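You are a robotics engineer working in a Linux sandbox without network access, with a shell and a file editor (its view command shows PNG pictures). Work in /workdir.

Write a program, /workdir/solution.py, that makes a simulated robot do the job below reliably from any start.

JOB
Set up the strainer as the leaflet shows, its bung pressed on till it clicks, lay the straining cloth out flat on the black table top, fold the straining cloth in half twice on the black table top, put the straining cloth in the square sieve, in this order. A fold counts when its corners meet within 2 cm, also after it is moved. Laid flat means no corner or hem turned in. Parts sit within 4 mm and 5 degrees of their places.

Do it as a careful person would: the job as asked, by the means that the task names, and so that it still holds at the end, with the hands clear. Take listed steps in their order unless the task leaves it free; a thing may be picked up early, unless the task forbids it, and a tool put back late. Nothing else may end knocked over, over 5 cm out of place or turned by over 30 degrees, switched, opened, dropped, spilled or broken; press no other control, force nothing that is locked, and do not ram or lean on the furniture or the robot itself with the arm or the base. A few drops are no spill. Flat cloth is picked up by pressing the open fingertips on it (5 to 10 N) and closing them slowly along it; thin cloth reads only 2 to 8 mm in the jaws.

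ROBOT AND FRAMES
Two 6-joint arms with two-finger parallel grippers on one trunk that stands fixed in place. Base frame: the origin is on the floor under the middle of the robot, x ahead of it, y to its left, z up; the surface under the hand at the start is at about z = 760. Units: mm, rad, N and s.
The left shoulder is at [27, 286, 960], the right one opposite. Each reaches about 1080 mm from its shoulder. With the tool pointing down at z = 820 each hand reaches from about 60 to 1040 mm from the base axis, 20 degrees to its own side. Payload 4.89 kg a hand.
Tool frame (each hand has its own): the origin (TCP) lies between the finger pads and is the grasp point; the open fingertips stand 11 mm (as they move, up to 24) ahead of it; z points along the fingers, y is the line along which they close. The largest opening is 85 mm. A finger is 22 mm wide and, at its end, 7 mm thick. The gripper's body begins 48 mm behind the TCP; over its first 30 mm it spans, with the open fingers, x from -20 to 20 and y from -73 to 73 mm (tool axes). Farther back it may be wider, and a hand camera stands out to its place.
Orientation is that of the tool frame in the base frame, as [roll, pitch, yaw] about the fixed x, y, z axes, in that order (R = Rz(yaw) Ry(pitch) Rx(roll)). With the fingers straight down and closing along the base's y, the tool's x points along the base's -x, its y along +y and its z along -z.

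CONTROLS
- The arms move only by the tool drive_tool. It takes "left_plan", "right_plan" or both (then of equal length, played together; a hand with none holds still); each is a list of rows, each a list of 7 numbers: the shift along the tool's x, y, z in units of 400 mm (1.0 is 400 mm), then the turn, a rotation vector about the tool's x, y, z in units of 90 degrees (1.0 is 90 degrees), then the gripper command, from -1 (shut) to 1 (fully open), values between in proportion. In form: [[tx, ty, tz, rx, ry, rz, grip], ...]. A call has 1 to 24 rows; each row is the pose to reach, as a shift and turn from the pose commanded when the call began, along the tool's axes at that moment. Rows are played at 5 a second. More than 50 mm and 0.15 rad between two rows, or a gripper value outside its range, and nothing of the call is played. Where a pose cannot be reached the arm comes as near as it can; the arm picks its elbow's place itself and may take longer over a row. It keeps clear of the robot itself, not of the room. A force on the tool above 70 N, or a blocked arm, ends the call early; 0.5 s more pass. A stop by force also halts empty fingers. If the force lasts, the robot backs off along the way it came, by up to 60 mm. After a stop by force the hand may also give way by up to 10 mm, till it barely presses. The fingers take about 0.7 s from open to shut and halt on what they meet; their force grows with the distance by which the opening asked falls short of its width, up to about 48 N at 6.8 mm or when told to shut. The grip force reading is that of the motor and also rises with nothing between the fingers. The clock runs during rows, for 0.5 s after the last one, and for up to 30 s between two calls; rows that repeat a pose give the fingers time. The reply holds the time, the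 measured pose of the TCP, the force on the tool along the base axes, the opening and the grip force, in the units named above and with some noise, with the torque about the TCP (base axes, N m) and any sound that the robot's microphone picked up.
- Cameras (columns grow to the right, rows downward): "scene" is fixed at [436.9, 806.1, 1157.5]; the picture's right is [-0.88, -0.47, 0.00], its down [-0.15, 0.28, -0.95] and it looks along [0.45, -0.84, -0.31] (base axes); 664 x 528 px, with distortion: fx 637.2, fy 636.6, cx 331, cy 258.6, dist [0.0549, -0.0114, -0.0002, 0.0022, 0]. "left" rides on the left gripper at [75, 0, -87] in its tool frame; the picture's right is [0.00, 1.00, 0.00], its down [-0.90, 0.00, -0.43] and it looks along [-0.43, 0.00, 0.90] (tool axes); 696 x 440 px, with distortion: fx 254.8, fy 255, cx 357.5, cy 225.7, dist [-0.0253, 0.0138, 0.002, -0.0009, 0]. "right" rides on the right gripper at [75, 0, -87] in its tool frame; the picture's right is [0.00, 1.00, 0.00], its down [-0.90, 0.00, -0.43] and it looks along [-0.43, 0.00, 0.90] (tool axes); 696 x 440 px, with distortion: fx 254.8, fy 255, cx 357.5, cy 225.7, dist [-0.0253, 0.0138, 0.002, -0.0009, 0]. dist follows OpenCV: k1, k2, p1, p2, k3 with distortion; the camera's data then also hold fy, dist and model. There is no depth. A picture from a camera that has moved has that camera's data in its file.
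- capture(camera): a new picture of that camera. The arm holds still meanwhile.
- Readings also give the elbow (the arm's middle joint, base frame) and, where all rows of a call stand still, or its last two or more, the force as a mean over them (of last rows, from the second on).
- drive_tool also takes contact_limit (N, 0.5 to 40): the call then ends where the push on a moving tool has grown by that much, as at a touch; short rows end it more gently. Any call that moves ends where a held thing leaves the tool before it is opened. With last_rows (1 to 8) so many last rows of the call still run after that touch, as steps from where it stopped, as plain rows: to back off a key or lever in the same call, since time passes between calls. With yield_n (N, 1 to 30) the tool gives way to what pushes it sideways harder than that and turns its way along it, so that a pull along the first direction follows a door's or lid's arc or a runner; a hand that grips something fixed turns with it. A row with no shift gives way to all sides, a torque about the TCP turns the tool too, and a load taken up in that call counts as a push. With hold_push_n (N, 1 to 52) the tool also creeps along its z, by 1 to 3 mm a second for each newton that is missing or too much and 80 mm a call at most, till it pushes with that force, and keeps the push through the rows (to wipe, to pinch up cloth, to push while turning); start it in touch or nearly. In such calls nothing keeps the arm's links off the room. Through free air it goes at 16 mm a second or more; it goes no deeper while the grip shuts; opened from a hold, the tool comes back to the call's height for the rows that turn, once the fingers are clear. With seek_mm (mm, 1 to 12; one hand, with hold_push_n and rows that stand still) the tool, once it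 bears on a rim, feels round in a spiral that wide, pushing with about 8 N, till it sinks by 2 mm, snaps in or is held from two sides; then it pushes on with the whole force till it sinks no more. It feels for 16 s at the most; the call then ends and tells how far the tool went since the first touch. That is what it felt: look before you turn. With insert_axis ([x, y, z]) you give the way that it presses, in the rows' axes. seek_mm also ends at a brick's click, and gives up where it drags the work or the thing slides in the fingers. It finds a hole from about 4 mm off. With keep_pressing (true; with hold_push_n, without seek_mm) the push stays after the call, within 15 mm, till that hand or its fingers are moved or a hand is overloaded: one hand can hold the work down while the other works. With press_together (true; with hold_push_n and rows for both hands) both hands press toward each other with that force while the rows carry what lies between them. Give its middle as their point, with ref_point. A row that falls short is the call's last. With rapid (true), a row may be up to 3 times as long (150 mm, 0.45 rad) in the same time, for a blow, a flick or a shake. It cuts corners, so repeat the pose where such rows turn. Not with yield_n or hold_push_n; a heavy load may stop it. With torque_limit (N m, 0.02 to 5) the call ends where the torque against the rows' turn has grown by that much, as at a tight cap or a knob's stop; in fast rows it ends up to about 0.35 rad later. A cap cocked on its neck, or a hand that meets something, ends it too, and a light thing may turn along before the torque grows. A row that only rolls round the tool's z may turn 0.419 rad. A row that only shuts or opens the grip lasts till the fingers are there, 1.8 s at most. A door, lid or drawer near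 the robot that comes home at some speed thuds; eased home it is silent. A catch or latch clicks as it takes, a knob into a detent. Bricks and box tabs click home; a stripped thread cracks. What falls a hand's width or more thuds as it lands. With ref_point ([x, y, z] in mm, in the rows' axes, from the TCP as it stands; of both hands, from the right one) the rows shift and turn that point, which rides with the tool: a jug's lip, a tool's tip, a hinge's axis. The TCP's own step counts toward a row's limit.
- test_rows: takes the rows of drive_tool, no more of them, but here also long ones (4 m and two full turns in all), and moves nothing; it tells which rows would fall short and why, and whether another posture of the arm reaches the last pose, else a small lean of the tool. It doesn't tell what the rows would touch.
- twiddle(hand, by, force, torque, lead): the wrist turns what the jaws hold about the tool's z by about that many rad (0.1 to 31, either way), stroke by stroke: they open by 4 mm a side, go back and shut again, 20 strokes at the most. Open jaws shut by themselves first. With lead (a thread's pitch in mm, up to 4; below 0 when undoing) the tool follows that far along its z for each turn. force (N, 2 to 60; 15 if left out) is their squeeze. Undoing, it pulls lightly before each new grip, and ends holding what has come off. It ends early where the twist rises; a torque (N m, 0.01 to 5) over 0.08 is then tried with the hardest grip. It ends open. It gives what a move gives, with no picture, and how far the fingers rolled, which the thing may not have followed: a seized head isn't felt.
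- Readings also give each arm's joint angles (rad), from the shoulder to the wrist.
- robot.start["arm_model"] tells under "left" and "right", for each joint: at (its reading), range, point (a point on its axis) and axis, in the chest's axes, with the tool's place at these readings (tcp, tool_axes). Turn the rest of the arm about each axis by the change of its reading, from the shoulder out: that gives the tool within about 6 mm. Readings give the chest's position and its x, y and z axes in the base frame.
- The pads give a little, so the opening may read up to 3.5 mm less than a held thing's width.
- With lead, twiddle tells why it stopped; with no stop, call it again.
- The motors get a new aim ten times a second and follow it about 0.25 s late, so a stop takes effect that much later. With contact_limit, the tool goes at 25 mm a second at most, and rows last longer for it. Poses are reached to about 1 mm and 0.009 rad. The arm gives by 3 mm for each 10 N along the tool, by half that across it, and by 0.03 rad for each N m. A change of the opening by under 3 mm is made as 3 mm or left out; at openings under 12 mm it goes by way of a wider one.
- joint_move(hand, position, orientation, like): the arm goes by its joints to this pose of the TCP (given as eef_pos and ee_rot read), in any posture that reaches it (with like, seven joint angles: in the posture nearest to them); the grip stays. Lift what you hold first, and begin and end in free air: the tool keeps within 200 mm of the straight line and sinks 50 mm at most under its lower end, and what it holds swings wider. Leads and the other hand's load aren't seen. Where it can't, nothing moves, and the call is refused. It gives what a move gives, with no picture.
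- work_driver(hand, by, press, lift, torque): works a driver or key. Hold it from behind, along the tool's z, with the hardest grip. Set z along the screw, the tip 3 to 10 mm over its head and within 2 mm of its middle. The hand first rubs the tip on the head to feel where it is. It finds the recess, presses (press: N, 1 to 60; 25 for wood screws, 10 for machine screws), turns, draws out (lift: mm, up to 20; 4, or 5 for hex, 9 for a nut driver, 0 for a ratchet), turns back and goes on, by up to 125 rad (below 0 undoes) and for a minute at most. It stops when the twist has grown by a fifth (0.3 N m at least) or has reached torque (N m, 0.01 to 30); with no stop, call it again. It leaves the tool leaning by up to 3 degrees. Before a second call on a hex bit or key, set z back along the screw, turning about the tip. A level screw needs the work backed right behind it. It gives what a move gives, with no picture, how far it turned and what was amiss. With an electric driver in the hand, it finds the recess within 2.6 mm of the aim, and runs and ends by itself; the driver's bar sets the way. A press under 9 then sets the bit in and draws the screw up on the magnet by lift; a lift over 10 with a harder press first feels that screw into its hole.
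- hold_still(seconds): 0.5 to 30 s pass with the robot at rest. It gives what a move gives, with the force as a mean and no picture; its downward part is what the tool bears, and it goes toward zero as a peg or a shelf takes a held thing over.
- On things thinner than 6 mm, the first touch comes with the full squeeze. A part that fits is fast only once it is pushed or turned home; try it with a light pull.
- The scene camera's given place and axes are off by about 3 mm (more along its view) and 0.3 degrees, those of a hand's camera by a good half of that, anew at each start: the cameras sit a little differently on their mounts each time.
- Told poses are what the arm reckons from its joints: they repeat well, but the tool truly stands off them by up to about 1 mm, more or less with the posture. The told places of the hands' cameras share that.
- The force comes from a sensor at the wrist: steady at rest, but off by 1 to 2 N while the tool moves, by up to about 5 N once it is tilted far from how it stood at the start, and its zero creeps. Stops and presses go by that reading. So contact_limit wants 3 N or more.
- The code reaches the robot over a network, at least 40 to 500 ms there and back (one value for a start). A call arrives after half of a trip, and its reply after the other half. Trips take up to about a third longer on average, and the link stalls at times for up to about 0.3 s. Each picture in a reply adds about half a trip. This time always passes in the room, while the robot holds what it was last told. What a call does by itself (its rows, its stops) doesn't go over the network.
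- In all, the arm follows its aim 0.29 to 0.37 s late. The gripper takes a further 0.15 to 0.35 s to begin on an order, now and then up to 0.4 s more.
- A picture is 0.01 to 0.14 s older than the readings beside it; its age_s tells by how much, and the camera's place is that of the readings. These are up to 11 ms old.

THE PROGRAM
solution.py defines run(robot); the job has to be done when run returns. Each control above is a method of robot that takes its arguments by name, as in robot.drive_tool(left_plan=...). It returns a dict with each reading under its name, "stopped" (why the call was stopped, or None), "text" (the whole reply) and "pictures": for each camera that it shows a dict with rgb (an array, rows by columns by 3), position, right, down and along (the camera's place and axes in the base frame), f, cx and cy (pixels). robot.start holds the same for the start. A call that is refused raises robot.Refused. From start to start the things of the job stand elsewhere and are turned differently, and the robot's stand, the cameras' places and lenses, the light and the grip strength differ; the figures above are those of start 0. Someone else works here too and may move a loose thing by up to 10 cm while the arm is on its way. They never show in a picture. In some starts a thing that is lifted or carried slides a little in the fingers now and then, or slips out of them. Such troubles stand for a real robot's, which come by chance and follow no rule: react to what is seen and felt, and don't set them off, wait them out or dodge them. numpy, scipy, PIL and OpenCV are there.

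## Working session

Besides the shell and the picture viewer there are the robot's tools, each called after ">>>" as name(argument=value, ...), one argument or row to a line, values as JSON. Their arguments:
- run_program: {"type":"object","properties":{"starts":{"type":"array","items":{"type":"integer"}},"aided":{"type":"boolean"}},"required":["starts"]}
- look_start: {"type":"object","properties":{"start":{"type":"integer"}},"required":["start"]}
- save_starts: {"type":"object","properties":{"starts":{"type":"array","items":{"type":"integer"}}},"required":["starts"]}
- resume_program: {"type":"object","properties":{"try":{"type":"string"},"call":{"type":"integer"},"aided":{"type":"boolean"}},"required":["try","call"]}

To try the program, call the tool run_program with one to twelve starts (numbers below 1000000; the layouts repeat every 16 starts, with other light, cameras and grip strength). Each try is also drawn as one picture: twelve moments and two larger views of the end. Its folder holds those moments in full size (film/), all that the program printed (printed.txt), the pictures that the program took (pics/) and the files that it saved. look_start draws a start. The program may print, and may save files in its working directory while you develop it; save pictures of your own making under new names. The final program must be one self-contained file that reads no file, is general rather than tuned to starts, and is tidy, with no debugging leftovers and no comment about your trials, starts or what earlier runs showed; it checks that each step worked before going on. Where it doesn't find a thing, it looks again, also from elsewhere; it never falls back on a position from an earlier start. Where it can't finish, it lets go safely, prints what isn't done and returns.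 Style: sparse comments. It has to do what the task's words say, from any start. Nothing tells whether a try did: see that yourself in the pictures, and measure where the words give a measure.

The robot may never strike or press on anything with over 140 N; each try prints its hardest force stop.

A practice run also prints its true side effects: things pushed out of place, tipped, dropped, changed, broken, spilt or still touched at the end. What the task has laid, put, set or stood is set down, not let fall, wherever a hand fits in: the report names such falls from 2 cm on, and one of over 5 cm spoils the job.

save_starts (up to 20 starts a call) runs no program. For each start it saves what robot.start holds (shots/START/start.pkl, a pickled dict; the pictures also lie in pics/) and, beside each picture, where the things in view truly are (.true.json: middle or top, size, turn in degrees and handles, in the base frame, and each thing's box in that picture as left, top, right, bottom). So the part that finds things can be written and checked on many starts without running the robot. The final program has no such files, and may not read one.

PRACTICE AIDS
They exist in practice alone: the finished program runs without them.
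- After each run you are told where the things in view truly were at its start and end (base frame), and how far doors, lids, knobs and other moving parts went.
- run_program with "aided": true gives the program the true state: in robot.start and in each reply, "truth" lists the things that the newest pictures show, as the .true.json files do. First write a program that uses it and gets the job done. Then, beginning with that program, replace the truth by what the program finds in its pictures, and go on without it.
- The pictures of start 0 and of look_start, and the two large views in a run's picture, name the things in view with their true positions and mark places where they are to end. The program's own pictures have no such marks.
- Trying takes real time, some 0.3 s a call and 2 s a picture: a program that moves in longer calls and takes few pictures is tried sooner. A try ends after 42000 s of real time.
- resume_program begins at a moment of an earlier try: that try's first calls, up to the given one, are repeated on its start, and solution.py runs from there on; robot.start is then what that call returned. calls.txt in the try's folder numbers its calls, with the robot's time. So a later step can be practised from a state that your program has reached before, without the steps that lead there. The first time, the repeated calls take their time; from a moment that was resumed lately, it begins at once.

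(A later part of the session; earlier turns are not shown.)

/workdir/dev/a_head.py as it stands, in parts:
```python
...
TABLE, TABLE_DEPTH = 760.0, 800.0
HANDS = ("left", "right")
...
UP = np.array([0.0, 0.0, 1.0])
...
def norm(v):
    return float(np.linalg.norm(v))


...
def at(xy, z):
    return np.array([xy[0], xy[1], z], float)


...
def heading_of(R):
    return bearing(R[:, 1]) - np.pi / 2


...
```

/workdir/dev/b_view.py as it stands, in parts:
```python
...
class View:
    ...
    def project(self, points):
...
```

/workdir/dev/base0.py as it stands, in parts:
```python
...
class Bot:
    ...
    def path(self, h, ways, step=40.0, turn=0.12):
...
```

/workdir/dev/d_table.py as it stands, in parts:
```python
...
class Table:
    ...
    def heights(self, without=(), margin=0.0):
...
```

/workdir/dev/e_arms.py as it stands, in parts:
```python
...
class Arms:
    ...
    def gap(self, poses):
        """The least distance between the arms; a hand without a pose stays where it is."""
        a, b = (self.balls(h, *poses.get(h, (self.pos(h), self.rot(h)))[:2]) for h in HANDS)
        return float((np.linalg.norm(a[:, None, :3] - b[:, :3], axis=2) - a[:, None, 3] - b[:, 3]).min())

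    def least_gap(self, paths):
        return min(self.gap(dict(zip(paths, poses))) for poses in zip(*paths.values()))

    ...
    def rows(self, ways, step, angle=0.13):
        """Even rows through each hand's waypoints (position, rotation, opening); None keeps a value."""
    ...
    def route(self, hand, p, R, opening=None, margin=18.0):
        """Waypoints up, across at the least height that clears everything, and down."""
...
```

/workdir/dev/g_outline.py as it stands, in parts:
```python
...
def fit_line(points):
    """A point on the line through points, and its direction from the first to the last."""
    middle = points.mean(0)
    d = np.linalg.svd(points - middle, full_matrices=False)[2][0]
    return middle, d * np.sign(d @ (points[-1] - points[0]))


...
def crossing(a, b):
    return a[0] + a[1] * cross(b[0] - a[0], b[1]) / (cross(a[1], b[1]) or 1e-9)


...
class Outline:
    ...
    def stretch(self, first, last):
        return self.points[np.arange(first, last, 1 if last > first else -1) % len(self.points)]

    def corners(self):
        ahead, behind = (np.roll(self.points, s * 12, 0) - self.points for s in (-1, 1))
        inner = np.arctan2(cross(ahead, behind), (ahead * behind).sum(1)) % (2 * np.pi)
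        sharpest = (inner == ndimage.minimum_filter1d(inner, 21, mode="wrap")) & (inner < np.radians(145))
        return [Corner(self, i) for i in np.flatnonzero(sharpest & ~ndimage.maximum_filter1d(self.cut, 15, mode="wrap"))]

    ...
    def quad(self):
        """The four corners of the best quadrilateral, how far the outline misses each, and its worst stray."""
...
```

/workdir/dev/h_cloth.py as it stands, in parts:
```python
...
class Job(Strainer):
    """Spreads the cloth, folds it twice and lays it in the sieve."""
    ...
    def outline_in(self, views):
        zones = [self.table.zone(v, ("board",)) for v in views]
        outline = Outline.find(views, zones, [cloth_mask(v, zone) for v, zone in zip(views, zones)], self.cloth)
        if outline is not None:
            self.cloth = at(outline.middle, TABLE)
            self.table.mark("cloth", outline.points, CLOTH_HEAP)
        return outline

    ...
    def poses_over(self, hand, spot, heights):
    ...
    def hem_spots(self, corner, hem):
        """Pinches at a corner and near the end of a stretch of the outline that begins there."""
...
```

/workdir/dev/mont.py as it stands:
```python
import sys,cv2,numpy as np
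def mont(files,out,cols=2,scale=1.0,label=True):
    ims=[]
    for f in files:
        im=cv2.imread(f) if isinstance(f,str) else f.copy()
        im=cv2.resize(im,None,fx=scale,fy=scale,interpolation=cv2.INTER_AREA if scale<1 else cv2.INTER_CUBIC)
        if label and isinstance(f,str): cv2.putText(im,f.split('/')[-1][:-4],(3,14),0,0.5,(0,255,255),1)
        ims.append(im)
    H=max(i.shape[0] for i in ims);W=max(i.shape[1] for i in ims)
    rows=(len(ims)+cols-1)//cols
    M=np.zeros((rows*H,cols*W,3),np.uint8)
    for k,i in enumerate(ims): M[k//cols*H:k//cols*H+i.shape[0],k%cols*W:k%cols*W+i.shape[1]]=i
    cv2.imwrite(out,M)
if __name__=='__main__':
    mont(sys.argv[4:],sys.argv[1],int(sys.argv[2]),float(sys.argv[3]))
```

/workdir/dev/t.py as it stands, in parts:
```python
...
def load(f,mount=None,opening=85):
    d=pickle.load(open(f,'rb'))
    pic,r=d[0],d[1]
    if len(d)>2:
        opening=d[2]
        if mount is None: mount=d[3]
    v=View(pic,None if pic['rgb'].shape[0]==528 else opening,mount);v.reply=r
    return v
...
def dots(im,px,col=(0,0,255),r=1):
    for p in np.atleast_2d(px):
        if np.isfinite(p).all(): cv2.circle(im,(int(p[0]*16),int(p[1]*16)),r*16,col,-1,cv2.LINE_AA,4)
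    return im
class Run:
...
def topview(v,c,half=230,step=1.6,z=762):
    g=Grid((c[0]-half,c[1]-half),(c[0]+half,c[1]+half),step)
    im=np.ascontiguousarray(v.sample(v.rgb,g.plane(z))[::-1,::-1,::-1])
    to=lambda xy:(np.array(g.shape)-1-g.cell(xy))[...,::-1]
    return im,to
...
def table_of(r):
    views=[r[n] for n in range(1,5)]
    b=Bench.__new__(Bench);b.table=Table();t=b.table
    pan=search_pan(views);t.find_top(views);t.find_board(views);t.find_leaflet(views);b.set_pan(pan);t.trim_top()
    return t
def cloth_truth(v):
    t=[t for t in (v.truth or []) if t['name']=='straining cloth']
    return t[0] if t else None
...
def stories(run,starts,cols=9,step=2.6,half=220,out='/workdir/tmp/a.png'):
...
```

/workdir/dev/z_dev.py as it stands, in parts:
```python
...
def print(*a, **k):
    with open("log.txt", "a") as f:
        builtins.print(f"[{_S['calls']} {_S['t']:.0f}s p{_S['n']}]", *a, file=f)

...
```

View /workdir/tmp/a.png

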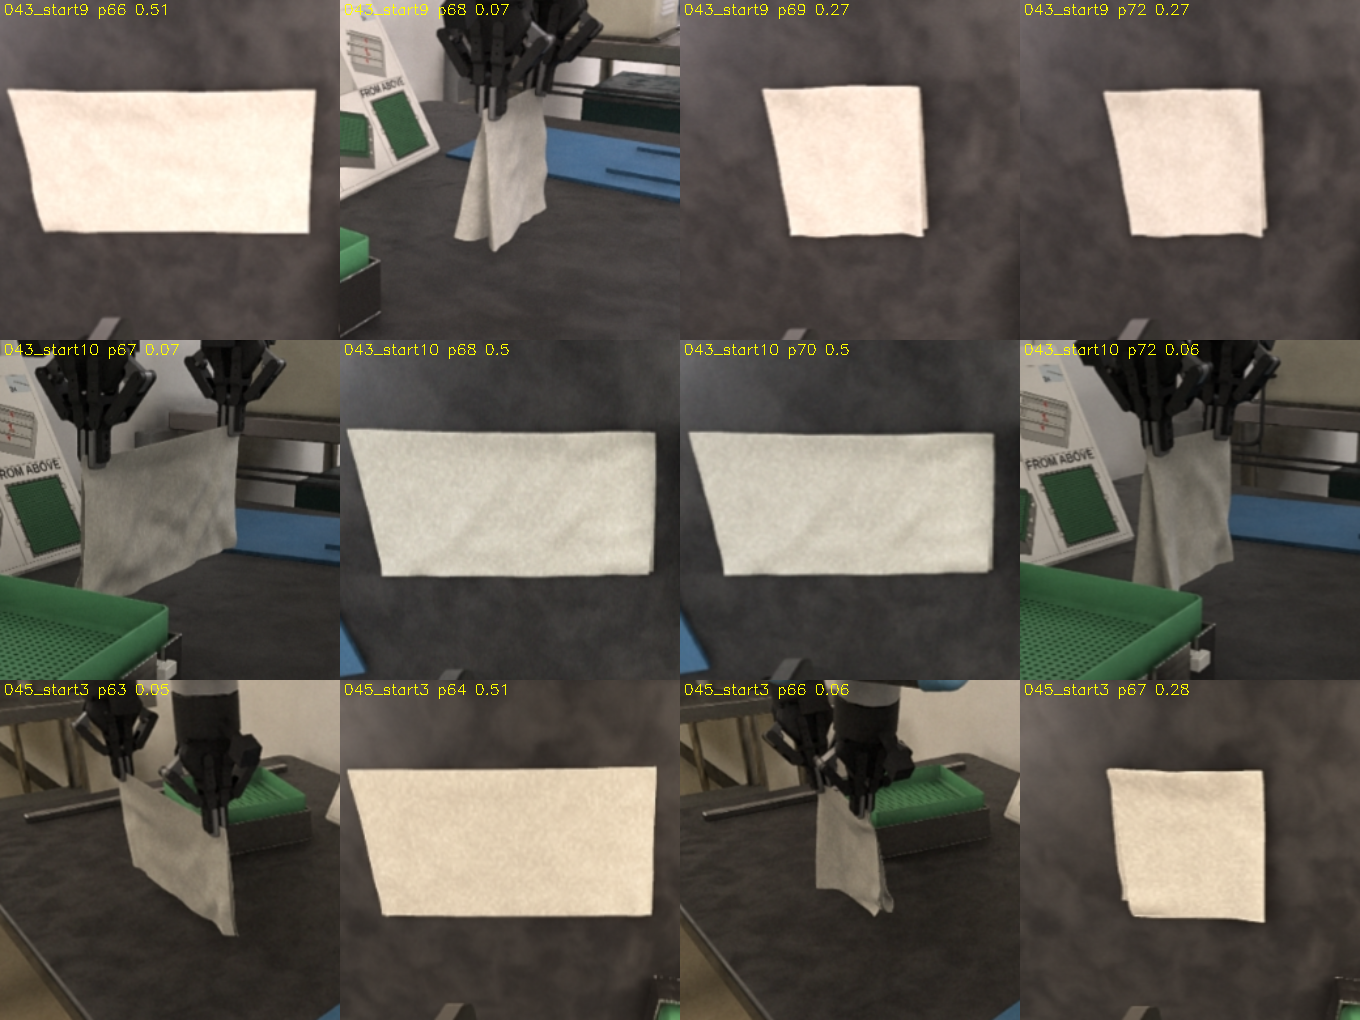

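```bash
cd /workdir; awk '/quad/{f=1} f' runs/045_start9/log.txt | grep -v ">>\|corners" | awk '!(/truth/ && last==$0)' | sed -e 's/quad \[\[.*\]\] /Q /' -e 's/ [0-9]*s p/ p/' -e 's/,//g' | uniq -f 2 | cut -c1-150; dev/py <<'E'
r=Run('045_start9');ims=[];last=None
for n,m in enumerate(r.meta):
    if m.get('tag')!='see' or m['cam']!='left': continue
    v=r[n+1];t=cloth_truth(v)
    if t['lies_open']<0.85: continue
    c=v.project(np.array(t['centre']))
    im=cv2.resize(cv2.getRectSubPix(bgr(v),(260,260),(float(c[0]),float(c[1]))),(440,440),interpolation=cv2.INTER_CUBIC);cv2.putText(im,f"p{n+1} {t['lies_open']}",(3,14),0,.5,(0,255,255),1);ims.append(im)
mont(ims,'/workdir/tmp/a.png',3,1)
E
```

```text
[182 p54] Q [177. 127. 169. 145.] [4. 7. 1. 3.] 40.6 0.285 0.0
[182 p54] ACT hem [522.65 -20.77] [641.5  -52.57]
[182 p54] the cloth: no way to reach the cloth
[188 p55]    truth [[660 -47 767] [764 -8 774] [735 29 761] [525 -21 761]] 830.0 0.28 [111  48 215 137]
[189 p56] Q [177. 131. 160. 154.] [3. 6. 3. 3.] 34.9 0.285 0.0
[189 p56] ACT bulge
[189 p56] ACT hem [522.85 -21.28] [706.58 -85.38]
[195 p56] pinched [('left' 1.9) ('right' 2.8)]
[198 p56] span 257.7326037037875
[199 p57]    truth [[535 -75 1079] [564 -123 980] [558 15 877] [543 183 1101]] 1137.0 0.14 [113 172 280 259]
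[208 p58]    truth [[353 -99 761] [507 -86 761] [536 31 763] [374 176 761]] 802.0 0.41 [154 120 217 275]
[209 p59] Q [174. 116. 220. 280.] [4. 1. 1. 4.] 48.0 0.411 0.0
[209 p59] ACT pair [535.04  30.48] [373.28 180.4 ]
[215 p59] pinched [('right' 1.9) ('left' 1.9)]
[217 p59] span 246.59762722225685
[218 p60]    truth [[486 157 864] [469 -117 847] [498 -94 1101] [511 169 1106]] 1124.0 0.18 [275 256 263 243]
[227 p61]    truth [[397 171 765] [414 -130 761] [671 -104 761] [692 179 761]] 788.0 0.85 [301 258 283 295]
[228 p62] Q [259. 276. 303. 307.] [2. 1. 1. 5.] 15.3 0.872 0.0
[228 p62] ACT pair [ 414.36 -129.66] [396.83 172.47]
[234 p62] pinched [('right' 1.6) ('left' 1.9)]
[236 p62] span 251.99920277806103
[237 p63]    truth [[540 158 1105] [538 -97 1108] [551 -102 827] [554 192 846]] 1117.0 0.16 [255 281 294 261]
[246 p64]    truth [[359 161 762] [357 -111 761] [663 -115 762] [658 193 764]] 775.0 0.95 [272 306 308 300]
[247 p65] Q [311. 309. 305. 279.] [5. 5. 0. 1.] 13.6 0.971 0.0
[247 p65] ACT smooth
[261 p66]    truth [[349 170 762] [362 -118 761] [673 -117 761] [658 191 762]] 775.0 0.94 [288 311 308 309]
[262 p67] Q [314. 314. 316. 295.] [3. 7. 1. 6.] 6.3 0.973 0.0
[262 p67] ACT pair [ 363.44 -116.52] [344.72 170.59]
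[268 p67] pinched [('right' 1.6) ('left' 1.9)]
[271 p67] span 229.96105307717042
[272 p68]    truth [[544 148 1109] [540 -95 1098] [568 -115 826] [574 188 839]] 1123.0 0.2 [243 274 303 274]
[281 p69]    truth [[365 165 762] [357 -118 761] [663 -129 762] [669 183 763]] 776.0 0.97 [283 306 312 304]
[282 p70] Q [311. 317. 308. 284.] [1. 7. 1. 3.] 10.0 0.988 0.0
[282 p70] ACT smooth
[296 p71]    truth [[358 173 761] [358 -117 761] [669 -128 761] [669 182 762]] 775.0 0.96 [290 311 310 311]
[297 p72] Q [317. 316. 315. 297.] [1. 8. 1. 8.] 6.9 0.983 0.0
[297 p72] ACT pair [ 357.56 -116.75] [355.08 175.27]
[303 p72] pinched [('right' 1.2) ('left' 1.9)]
[306 p72] span 236.09676179219568
[307 p73]    truth [[546 152 1109] [567 -94 1083] [597 -109 836] [563 194 853]] 1122.0 0.2 [248 249 305 259]
[316 p74]    truth [[357 162 761] [363 -120 761] [668 -109 761] [646 200 764]] 782.0 0.93 [282 305 309 291]
[317 p75] Q [312. 315. 293. 295.] [ 3.  7.  0. 12.] 10.9 0.956 0.0
[317 p75] ACT smooth
[331 p76]    truth [[340 175 761] [361 -124 761] [674 -112 761] [653 199 762]] 769.0 0.97 [299 313 311 313]
[332 p77] Q [319. 318. 314. 305.] [2. 7. 1. 6.] 6.6 0.993 0.0
[332 p77] ACT smooth
[346 p78]    truth [[340 181 771] [362 -126 761] [673 -112 761] [654 199 763]] 771.0 0.97 [307 311 311 314]
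[347 p79] Q [318. 316. 317. 309.] [2. 8. 0. 3.] 7.4 0.999 0.0
[347 p79] ACT pair [ 359.98 -123.09] [337.54 182.98]
[353 p79] pinched [('right' 1.6) ('left' 1.9)]
[356 p79] span 251.54863102662455
[357 p80]    truth [[538 161 1104] [546 -107 1096] [577 -121 834] [564 185 839]] 1118.0 0.18 [268 264 306 267]
[364 p80] Traceback (most recent call last):
  File "solution.py" line 2296 in run
    main(Spy(robot))
  File "solution.py" line 2307 in main
    job.do_cloth()
  File "solution.py" line 2232 in do_cloth
    self.persist("the cloth" self.cloth_step _S.get("rounds" 30))
    ~~~~~~~~~~~~^^^^^^^^^^^^^^^^^^^^^^^^^^^^^^^^^^^^^^^^^^^^^^^^^^^^
  File "solution.py" line 1122 in persist
    raise GiveUp(f"no success with {what}")
<run_path>.GiveUp: no success with the cloth
```

View /workdir/tmp/a.png

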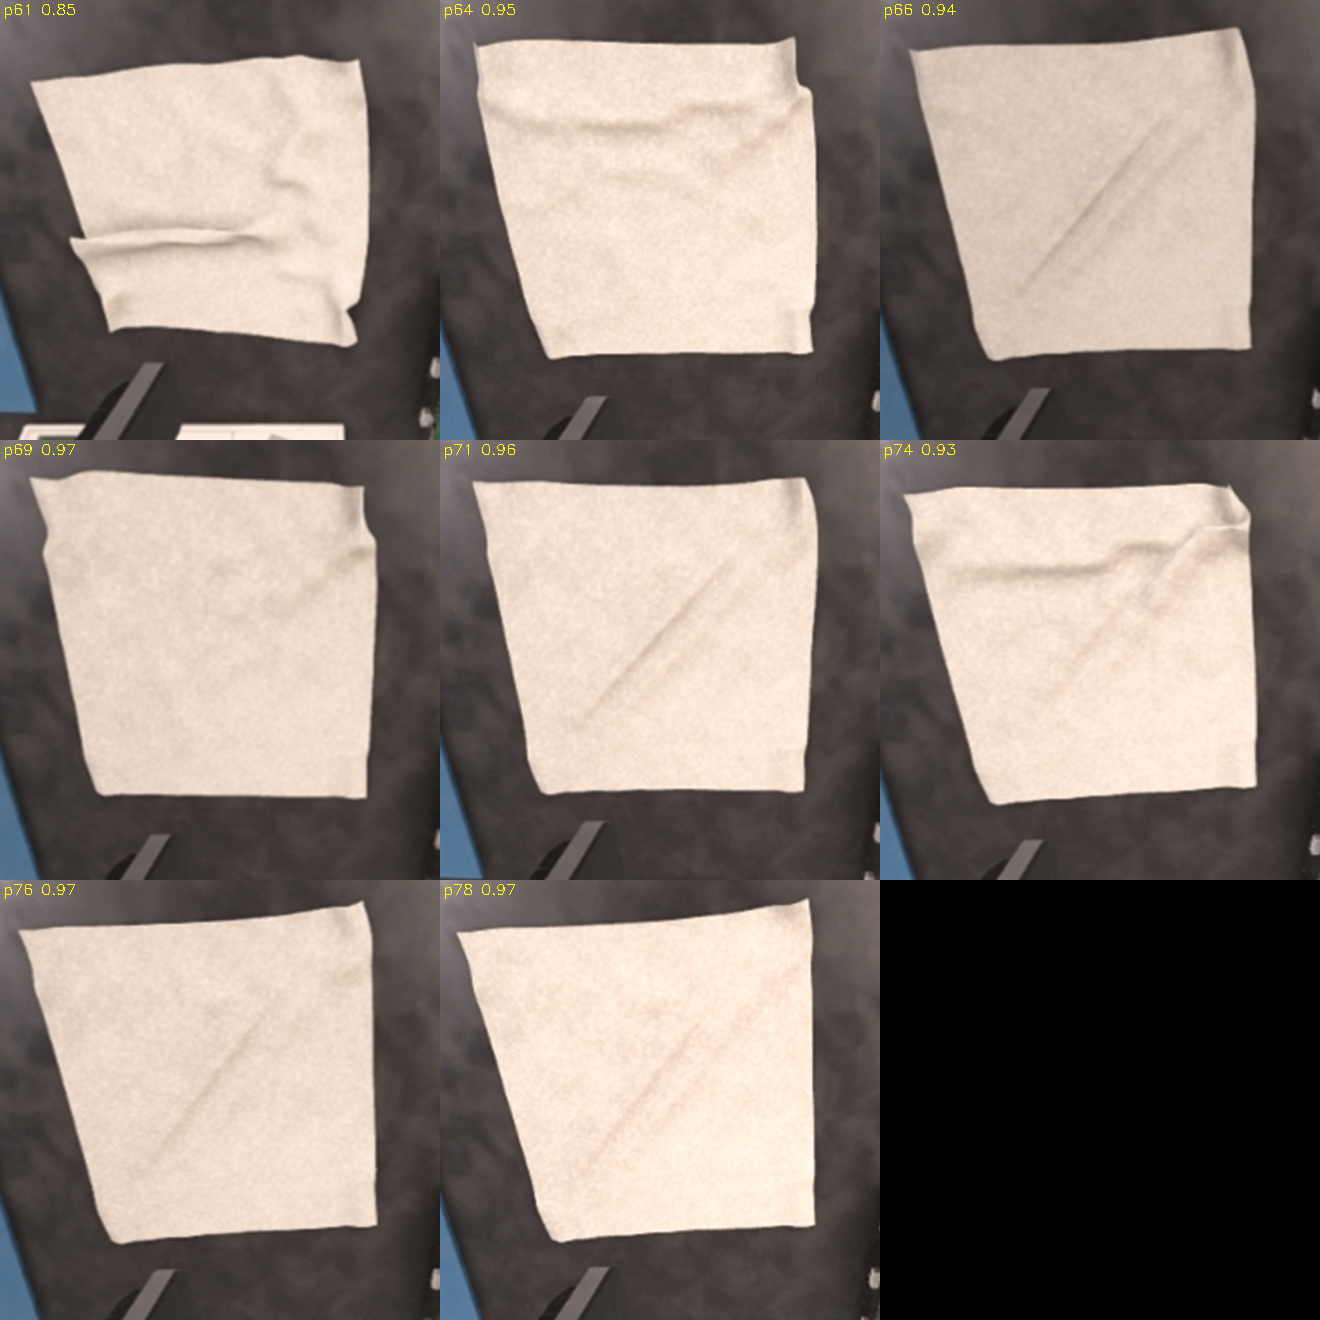

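```bash
cd /workdir
dev/py <<'E'
import json
for s in range(16):
    T={}
    for f in glob.glob(f'/workdir/shots/{s}/pics/*.true.json'):
        d=json.load(open(f)); d=d if isinstance(d,list) else d.get('things',d)
        for t in d: T.setdefault(t['name'],t)
    if s==0: print({k:{a:b for a,b in v.items() if a in('centre','size','turn_deg','yaw_deg','top')} for k,v in T.items()})
    g=lambda k:(np.round(T[k].get('centre',T[k].get('top',[0,0]))[:2]).astype(int).tolist(),[round(v) for a,v in T[k].items() if 'turn' in a or 'yaw' in a]) if k in T else None
    print(s,*[g(k) for k in T if any(w in k for w in('table','pan','board','leaflet'))])
E
```

```text
{'straining pan': {'centre': [820.0, 320.0, 790.0], 'size': [221.0, 221.0, 60.0]}, 'support bar': {'centre': [642.0, -408.0, 781.0], 'size': [241.0, 20.0, 11.0]}, 'square sieve': {'centre': [981.0, -441.0, 786.0], 'size': [208.0, 208.0, 36.0]}, 'drain bung': {'centre': [611.0, 17.0, 772.0], 'size': [24.0, 24.0, 24.0]}, 'straining cloth': {'centre': [704.0, -49.0, 781.0]}, 'black table top': {'top': [775.0, 0.0, 760.0], 'size': [760.0, 1200.0]}, 'sieve board': {'centre': [809.0, -421.0, 768.0], 'size': [250.0, 380.0, 16.0]}}
0 ([820, 320], [2]) ([775, 0], [0]) ([809, -421], [-94])
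1 ([667, 469], [-141]) ([675, 150], [0]) ([635, -261], [-104])
2 ([644, 215], [-148]) ([675, -50], [0]) ([626, -423], [-103])
3 ([806, 313], [170]) ([775, 50], [0]) ([682, -378], [-77])
4 ([678, 451], [-97]) ([725, 150], [0]) ([775, -266], [-97])
5 ([739, 355], [-43]) ([775, 50], [0]) ([681, -390], [-74])
6 ([732, 388], [85]) ([675, 150], [0]) ([655, -224], [-92])
7 ([602, 342], [-81]) ([625, 50], [0]) ([565, -290], [-84])
8 ([561, 418], [4]) ([625, 100], [0]) ([542, -237], [-72]) ([927, 86], [-89])
9 ([709, 381], [85]) ([625, 50], [0]) ([603, -349], [-92]) ([916, -45], [-89])
10 ([518, 347], [6]) ([625, 100], [0]) ([566, -345], [-80]) ([868, 82], [-94])
11 ([615, 437], [-71]) ([625, 150], [0]) ([664, -266], [-80])
12 ([727, 451], [103]) ([725, 100], [0]) ([691, -268], [-103])
13 ([719, 371], [-17]) ([675, 100], [0]) ([661, -294], [-85])
14 ([761, 275], [-25]) ([775, -50], [0]) ([813, -448], [-83])
15 ([678, 359], [85]) ([625, 100], [0]) ([525, -182], [-95]) ([920, 94], [-92])
```

```bash
cd /workdir; cat > dev/fake.txt <<'E'
def fake_job(d):
    """A Job with the table of a run, and a robot that only records."""
    r=Run(d);st=pickle.load(open(r.d+'/state.pkl','rb')) if os.path.exists(r.d+'/state.pkl') else None
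    class Rb:
        class Refused(Exception): pass
        start=dict(r.meta[-1]['now'],arm_model={"left": {"point": [[60, 420, 0]]}, "right": {"point": [[60, -420, 0]]}})
        def test_rows(s,**k): return {'text':''}
    job=Job(Rb())
    if st:
        job.table.__dict__.update(st['table']|{'grid':job.table.grid});job.pan,job.sieve=st['pan'],st['sieve']
    return r,job
E
echo "import os" >> dev/t.py; cat dev/fake.txt >> dev/t.py; rm dev/fake.txt
dev/py <<'E'
ims=[]
for s in range(16):
    ds=[d for d in sorted(glob.glob('/workdir/runs/0[34]*_start*')) if int(d.split('start')[-1])%16==s and d.split('/')[-1][:3] in('031','032','033','041','043','045')]
    r=Run(ds[-1]);t=table_of(r)
    pickle.dump(t.__dict__|{'grid':None},open(f'/workdir/tmp/table{s}.pkl','wb'))
    h=t.heights()-TABLE
    im=np.zeros(h.shape+(3,),np.uint8);im[t.top]=60;im[h>0]=(200,100,0);im[h>20]=(0,200,0);im[t.leaflet>0]=200
    im=np.ascontiguousarray(im[::-1,::-1]);yl=t.grid.xy[t.leaflet>0][:,1].mean()
    cv2.putText(im,f'{s} yl={yl:.0f} e={t.grid.xy[t.top][:,0].min():.0f}',(5,25),0,.8,(0,255,255),2);ims.append(im)
mont(ims,'/workdir/tmp/a.png',4,.6)
E
```

```text
(no output)
```

View /workdir/tmp/a.png

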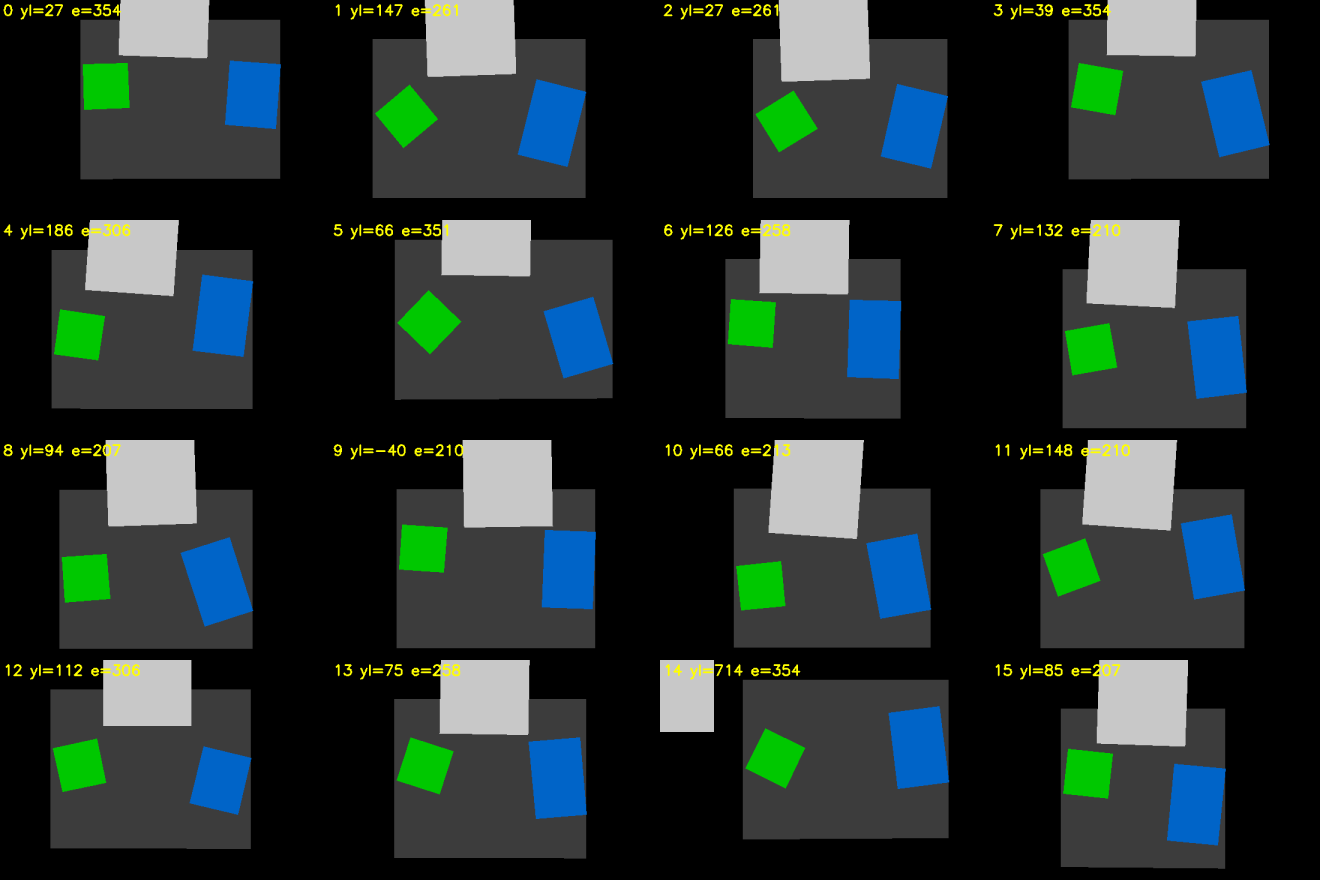

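```bash
cd /workdir; W=110 dev/lg 045 10 12 3 | grep -v "pinched\|Q " | tr '\n' ';' | sed 's/==/\n==/g' | cut -c1-1500; dev/py <<'E'
stories('045',(10,12,3,0),10,3.0,220)
E
```

```text
== 10;[195 p58] ACT hem [589.35 144.58] [749.56 126.48];[195 p58] the cloth: no way to reach the cloth;[202 p60] ACT hem [588.05 143.07] [742.05 130.69];[202 p60] the cloth: no way to reach the cloth;[209 p62] ACT bulge;[209 p62] ACT hem [589.1  143.59] [657.36 -23.81];[218 p62] the cloth: the fingers didnt get hold of the cloth;[225 p64] ACT pair [699.26 -30.06] [594.39 147.9 ];[234 p64] span 138.60184124914684;[245 p67] ACT bulge;[245 p67] ACT hem [342.01 113.07] [464.78 -19.22];[254 p67] the cloth: the fingers didnt get hold of the cloth;[261 p69] ACT bulge;[261 p69] ACT hem [339.02 125.75] [309.79 -55.45];[271 p69] span 288.4801732759295;[282 p72] ACT pair [ 347.46 -143.48] [341.11 171.52];[291 p72] span 288.71630603683434;[302 p75] ACT pair [531.54  35.81] [329.98 148.81];[311 p75] span 237.28899630676244;[323 p78] ACT pair [ 674.18 -109.89] [693.06 170.15];[331 p78] span 217.4522057882508;[342 p81] ACT pair [ 439.96 -107.66] [410.52 184.12];[350 p81] span 235.55993489903415;[361 p84] ACT smooth;<run_path>.GiveUp: no success with the cloth;
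== 12;[181 p54] ACT hem [610.08 143.84] [665.53  42.37];[181 p54] the cloth: no way to reach the cloth;[188 p56] ACT hem [670.63 172.49] [798.09  14.95];[197 p56] span 192.70652105916432;[208 p59] ACT pair [560.84 -37.93] [662.8 242.9];[216 p59] span 251.40722690908035;[227 p62] ACT pair [356.39 -47.34] [364.7  257.15];[236 p62] span 251.52683074025327;[247 p65] ACT pair [466.93 -90.9 ] [578.38 194.28];[255 p65] span 283.8934304579624;[266 p68] ACT pair [479.54 160.29] [584.96 -92.38];[274 p68] span 261.81802712956164;[285 p71] ACT pair [638.53 211.73] [359.18 244.01];[294 p71] span 231.8360819317628;[305 p74] ACT pair [694.83 -47.6 ] [696.22 255.75];[313 p74] span 250.9010694338291;[324 p77] ACT pair [705.88 -44.93] [704.26 242.72];[332 p77] span 265.75880704964726;[343 p80] ACT pair [705.68 -38.28] [697.48 250.7 ];[351 p80] span 251.1669060440181;[362 p83] ACT pair [698.24 241.82] [388.65 195.21];[371 p83] span 255.0450769487536;<run_path>.GiveUp: no success with the cloth;
== 3;[183 p54] ACT pair [639.67  73.27] [889.25  12.71];[192 p54] span 248.4111105040441;[204 p57] ACT pair [ 521.47 -181.13] [444.7  118.79];[212 p57] span 251.57715044636262;[223 p60] ACT smooth;[238 p62] ACT fold 1;[246 p62] span 269.8054654140768;[256 p65] ACT fold 2;[265 p65] span 109.44256316884652;[275 p68] ACT transfer;[293 p71] in sieve [162.75 156.03] 0.9175509025435155 0.0 array[5.45 0.96 2.27 6.23] 13.647737158492895;[293 p71] done: the cloth;
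```

View /workdir/tmp/a.png

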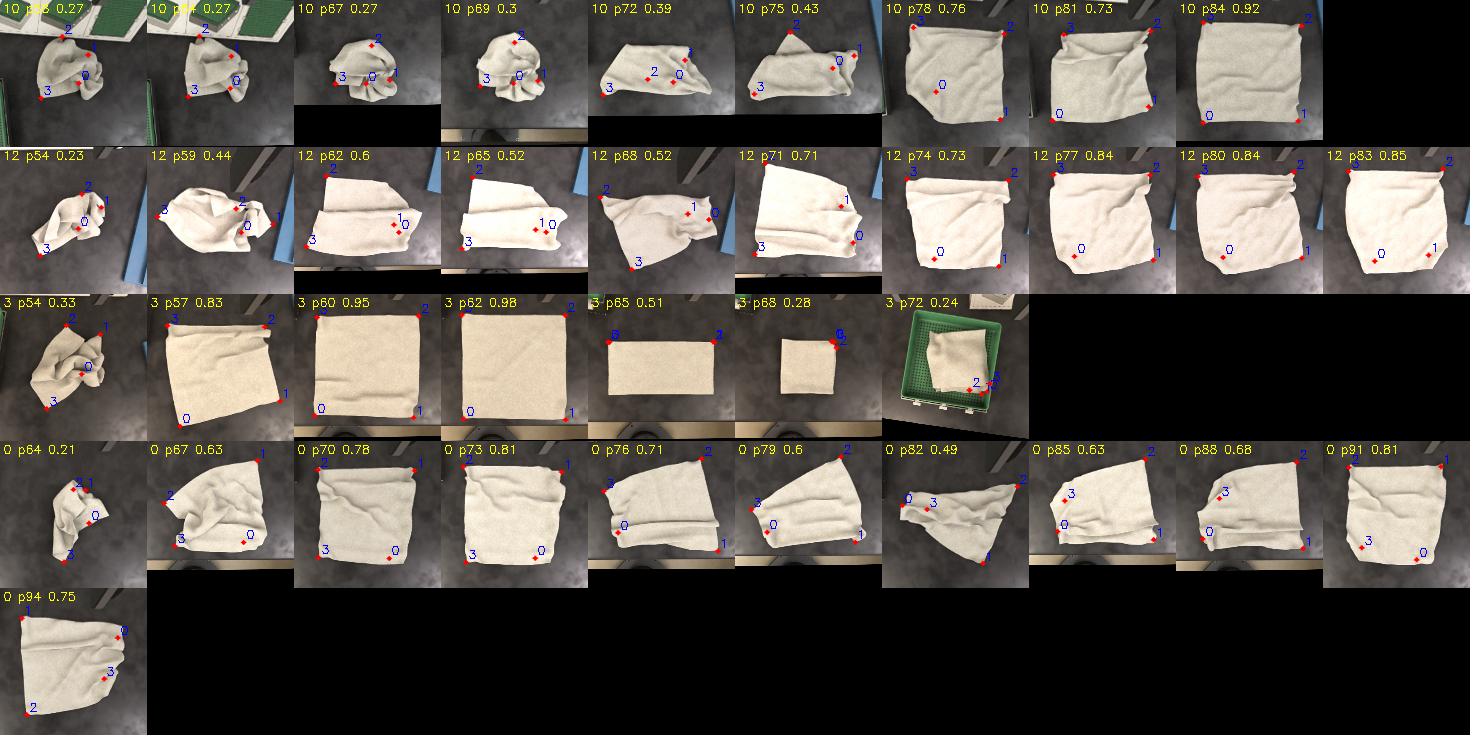

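```bash
cd /workdir; dev/py <<'E'
for d,n in (('045_start9',53),('045_start10',57),('045_start12',53)):
    r,job=fake_job(d);a=job.arms;a.now=r.meta[n]['now']
    job.cloth=np.array(cloth_truth(r[n])['centre'])*[1,1,0]+[0,0,760]
    o=job.outline_in([r[n],r[n+1]]);found=o.corners()
    corner,hem=max(((c,o.hem(c,s)) for c in found for s in (1,-1)),key=lambda o:o[0].quality*min(norm(o[1][-1]-o[0].tip),240))
    ch=job.hem_spots(corner,hem);print(d,[c[0].place for c in ch],norm(ch[0][0].place-ch[1][0].place))
    heights=job.table.heights(('cloth','board'),8);res=[]
    for order in (HANDS,HANDS[::-1]):
        P=[[p for s in spots for p in job.poses_over(h,s,heights)] for h,spots in zip(order,ch)]
        print(order,[len(x) for x in P])
        for opt in itertools.product(*P):
            poses={h:(p,R) for h,p,R,*_ in opt}
            g=a.gap(poses)
            if g>15:
                ways={h:a.route(h,p+UP*60,R,38) for h,(p,R) in poses.items()}
                res.append((round(g),round(a.least_gap(a.rows(ways,40.,.16))),order[0],[(round(np.degrees(heading_of(R))),round(np.arccos(-R[2,2]),2)) for p,R in poses.values()]))
    for x in sorted(res)[-4:]: print('  ',x)
E
```

```text
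045_start9 [array([551.11, -11.66, 760.  ]), array([638.47, -36.1 , 760.  ])] 90.71304216438517
('left', 'right') [8, 10]
('right', 'left') [10, 5]
   (18, -5, 'right', [(-16, np.float64(0.3)), (-16, np.float64(0.3))])
   (18, 6, 'left', [(-196, np.float64(0.3)), (-196, np.float64(0.3))])
   (18, 13, 'left', [(-16, np.float64(0.3)), (-16, np.float64(0.3))])
   (18, 16, 'left', [(-16, np.float64(0.3)), (-196, np.float64(0.3))])
045_start10 [array([614.2 , 127.48, 760.  ]), array([711.93, 121.94, 760.  ])] 97.88839065800775
('left', 'right') [6, 6]
('right', 'left') [10, 5]
   (25, 8, 'right', [(-3, np.float64(0.3)), (-3, np.float64(0.3))])
045_start12 [array([637.91, 132.88, 760.  ]), array([687.14,  51.59, 760.  ])] 95.03941167953323
('left', 'right') [10, 10]
('right', 'left') [10, 10]
   (19, 19, 'left', [(-59, np.float64(0.3)), (-239, np.float64(0.15))])
   (23, 23, 'left', [(-239, np.float64(0.3)), (-239, np.float64(0.3))])
   (23, 23, 'left', [(-59, np.float64(0.3)), (-239, np.float64(0.3))])
   (23, 23, 'left', [(-59, np.float64(0.3)), (-59, np.float64(0.3))])
```

```bash
cd /workdir; grep reach runs/042_start9/log.txt | grep -v ">>" | cut -c1-120; grep -h "left the tool" runs/04[135]_start*/log.txt | grep "the cloth" | cut -c1-110; for f in runs/04[0135]_start*/log.txt; do awk -v f=$(echo $f | cut -d/ -f2) '/truth/{t=$0} /quad/{n=split(t,a,/\]\] /); split(a[2],b," "); if (b[2]>0.86) {sub(/.*\]\] /,"",$0); print f, a[2], "|", $0}}' $f; done | cut -c1-130
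```

```text
[36 486s p11] reach 0.0 [True, True, True, True]
[40 486s p11] reach 0.3 [True, True, True, True]
[44 486s p11] reach 0.5 [True, True, True, True]
[281 615s p67] while setting the cloth down: stopped in row 5 (right hand): the held thing left the tool; the 
[232 438s p58] while setting the cloth down: stopped in row 6 (left hand): the held thing left the tool; the c
[256 519s p66] the cloth: stopped in row 1 (left hand): the held thing left the tool; the commanded pose is no
[309 583s p70] the cloth: stopped in row 7 (left hand): the held thing left the tool; the commanded pose is no
[328 618s p73] the cloth: stopped in row 7 (left hand): the held thing left the tool; the commanded pose is no
041_start1 775.0 0.89 [248 315 252 305] | [290. 321. 283. 318.] [3. 6. 4. 2.] 4.3 0.927 0.0
041_start1 771.0 0.88 [247 313 248 309] | [287. 323. 282. 315.] [3. 4. 5. 2.] 6.8 0.902 0.0
041_start11 771.0 0.97 [300 308 308 310] | [311. 316. 302. 311.] [1. 3. 2. 3.] 5.4 0.991 0.0
043_start10 775.0 0.92 [296 296 312 299] | [298. 311. 295. 290.] [2. 0. 0. 3.] 9.4 0.933 0.0
043_start10 768.0 0.98 [312 315 316 314] | [315. 319. 316. 311.] [2. 2. 4. 1.] 6.6 1.008 0.0
043_start13 774.0 0.92 [295 295 304 292] | [294. 305. 302. 298.] [1. 1. 6. 1.] 14.0 0.945 0.0
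043_start13 772.0 0.97 [303 304 312 310] | [311. 314. 312. 312.] [1. 3. 7. 2.] 6.3 0.988 0.0
043_start13 770.0 0.98 [303 306 314 313] | [312. 316. 318. 315.] [ 1.  2. 10.  2.] 6.8 1.004 0.0
043_start13 770.0 0.97 [304 300 305 310] | [313. 317. 309. 304.] [1. 3. 8. 2.] 7.0 0.993 0.0
043_start13 770.0 0.98 [304 304 314 313] | [316. 316. 320. 313.] [ 2.  3. 12.  2.] 8.2 1.013 0.0
043_start14 775.0 0.87 [293 251 304 300] | [279. 311. 296. 297.] [1. 4. 3. 4.] 9.2 0.884 0.0
043_start14 775.0 0.9 [308 251 304 283] | [279. 314. 300. 312.] [2. 3. 7. 5.] 6.0 0.921 0.023333333333333334
043_start14 775.0 0.88 [310 254 309 280] | [284. 318. 298. 310.] [3. 4. 5. 2.] 6.7 0.906 0.0033003300330033004
043_start14 776.0 0.9 [314 252 308 295] | [282. 308. 305. 314.] [2. 4. 9. 4.] 12.1 0.918 0.04455445544554455
043_start14 777.0 0.89 [300 251 310 295] | [284. 314. 304. 299.] [2. 6. 7. 3.] 8.3 0.906 0.041666666666666664
043_start3 777.0 0.91 [312 308 297 235] | [308. 300. 276. 312.] [1. 0. 8. 6.] 8.6 0.928 0.0
043_start3 777.0 0.93 [309 315 302 247] | [318. 308. 283. 310.] [4. 1. 2. 4.] 6.0 0.948 0.0
043_start9 784.0 0.88 [280 314 280 304] | [290. 315. 290. 279.] [5. 2. 1. 3.] 16.6 0.896 0.0
043_start9 768.0 0.97 [312 315 310 306] | [317. 318. 314. 307.] [1. 4. 1. 3.] 6.3 0.99 0.0
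045_start10 775.0 0.92 [286 285 294 301] | [293. 291. 298. 286.] [3. 3. 2. 3.] 18.5 0.928 0.0
045_start3 775.0 0.95 [297 306 305 294] | [307. 306. 296. 298.] [2. 4. 0. 4.] 13.9 0.962 0.0
045_start3 770.0 0.98 [306 314 311 313] | [314. 314. 313. 308.] [2. 3. 4. 3.] 4.0 1.001 0.0
045_start9 775.0 0.95 [272 306 308 300] | [311. 309. 305. 279.] [5. 5. 0. 1.] 13.6 0.971 0.0
045_start9 775.0 0.94 [288 311 308 309] | [314. 314. 316. 295.] [3. 7. 1. 6.] 6.3 0.973 0.0
045_start9 776.0 0.97 [283 306 312 304] | [311. 317. 308. 284.] [1. 7. 1. 3.] 10.0 0.988 0.0
045_start9 775.0 0.96 [290 311 310 311] | [317. 316. 315. 297.] [1. 8. 1. 8.] 6.9 0.983 0.0
045_start9 782.0 0.93 [282 305 309 291] | [312. 315. 293. 295.] [ 3.  7.  0. 12.] 10.9 0.956 0.0
045_start9 769.0 0.97 [299 313 311 313] | [319. 318. 314. 305.] [2. 7. 1. 6.] 6.6 0.993 0.0
045_start9 771.0 0.97 [307 311 311 314] | [318. 316. 317. 309.] [2. 8. 0. 3.] 7.4 0.999 0.0
```

```bash
cd /workdir; cat > /workdir/dev/flats.txt <<'E'
def flats(runs,lo=0.9,hi=2):
    for d in runs:
        r,job=fake_job(d)
        if job.sieve is None: continue
        for n,m in enumerate(r.meta):
            if m.get('tag')=='see' and m['cam']=='left' and n+1<len(r):
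                t=cloth_truth(r[n+1])
                if t and lo<t['lies_open']<hi:
                    job.cloth=at(t['centre'],TABLE);o=job.outline_in([r[n+1],r[n+2]])
                    if o: yield d,n+1,r,job,o,t
E
cat dev/flats.txt >> dev/t.py; rm dev/flats.txt
dev/py <<'E'
ims=[]
for d,n,r,job,o,t in flats(['043_start13','045_start9','045_start3','043_start10','043_start9'],0.935):
    Q,bl,st=o.quad();K=np.array(t['own_corners']);out=[]
    for q,b in zip(Q,bl):
        i=np.argmin(np.linalg.norm(o.points-q,axis=1))
        lines=[fit_line(o.stretch(i,i+s*30)[7:24]) for s in (1,-1)];x=crossing(*lines)
        loc=np.linalg.norm(o.points-x,axis=1).min();ang=np.degrees(np.arccos(lines[0][1]@lines[1][1]))
        k=K[np.argmin(np.linalg.norm(K[:,:2]-q,axis=1))]
        out.append(f"{b:.0f}/{loc:.0f}/{ang:.0f}/t{norm(k[:2]-q):.0f},z{k[2]-760:.0f}")
        if b>6.5:
            v=r[n] if q[1]>60 else r[n+1];im,to=topview(v,q,45,0.5);dots(im,to(k[:2]),(0,0,255),3);cv2.putText(im,f"{d[-7:]} p{n} {b:.0f}/{loc:.0f}",(3,12),0,.45,(0,255,255),1);ims.append(im)
    print(d,n,t['lies_open'],*out)
mont(ims,'/workdir/tmp/a.png',6,1)
E
```

```text
043_start13 90 0.97 0/1/92/t2,z3 3/2/89/t2,z4 8/7/94/t14,z10 2/3/84/t2,z3
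043_start13 92 0.98 0/0/88/t2,z3 2/3/83/t2,z4 11/8/96/t18,z10 1/2/86/t2,z3
043_start13 94 0.97 1/1/94/t3,z2 3/3/86/t2,z5 8/9/91/t14,z10 3/1/94/t2,z1
043_start13 96 0.98 2/2/91/t4,z1 3/5/82/t1,z5 12/9/95/t18,z10 2/2/89/t2,z4
045_start9 64 0.95 4/1/112/t1,z1 6/5/90/t5,z2 1/4/79/t3,z4 0/1/120/t7,z2
045_start9 66 0.94 2/0/100/t1,z1 6/6/82/t6,z1 0/4/80/t0,z2 7/2/99/t8,z2
045_start9 69 0.97 1/1/97/t7,z1 8/6/89/t6,z2 1/3/83/t1,z3 3/1/119/t9,z2
045_start9 71 0.96 1/1/89/t3,z1 8/7/85/t7,z1 1/2/86/t0,z2 8/5/95/t10,z1
045_start9 76 0.97 1/1/98/t3,z1 8/7/87/t6,z1 1/4/82/t0,z2 6/7/86/t8,z1
045_start9 78 0.97 2/0/97/t4,z1 8/6/90/t6,z1 1/4/82/t0,z3 2/4/84/t5,z11
045_start3 59 0.95 2/0/114/t4,z1 3/2/94/t2,z1 1/1/93/t3,z4 5/3/92/t4,z1
045_start3 61 0.98 2/1/102/t1,z1 4/1/97/t2,z1 4/5/83/t3,z1 3/2/91/t3,z1
043_start10 65 0.98 2/2/86/t2,z1 2/3/84/t1,z3 4/4/90/t5,z2 1/2/84/t1,z6
043_start9 61 0.97 1/1/85/t3,z5 4/2/92/t2,z1 0/1/88/t1,z7 2/4/88/t3,z4
```

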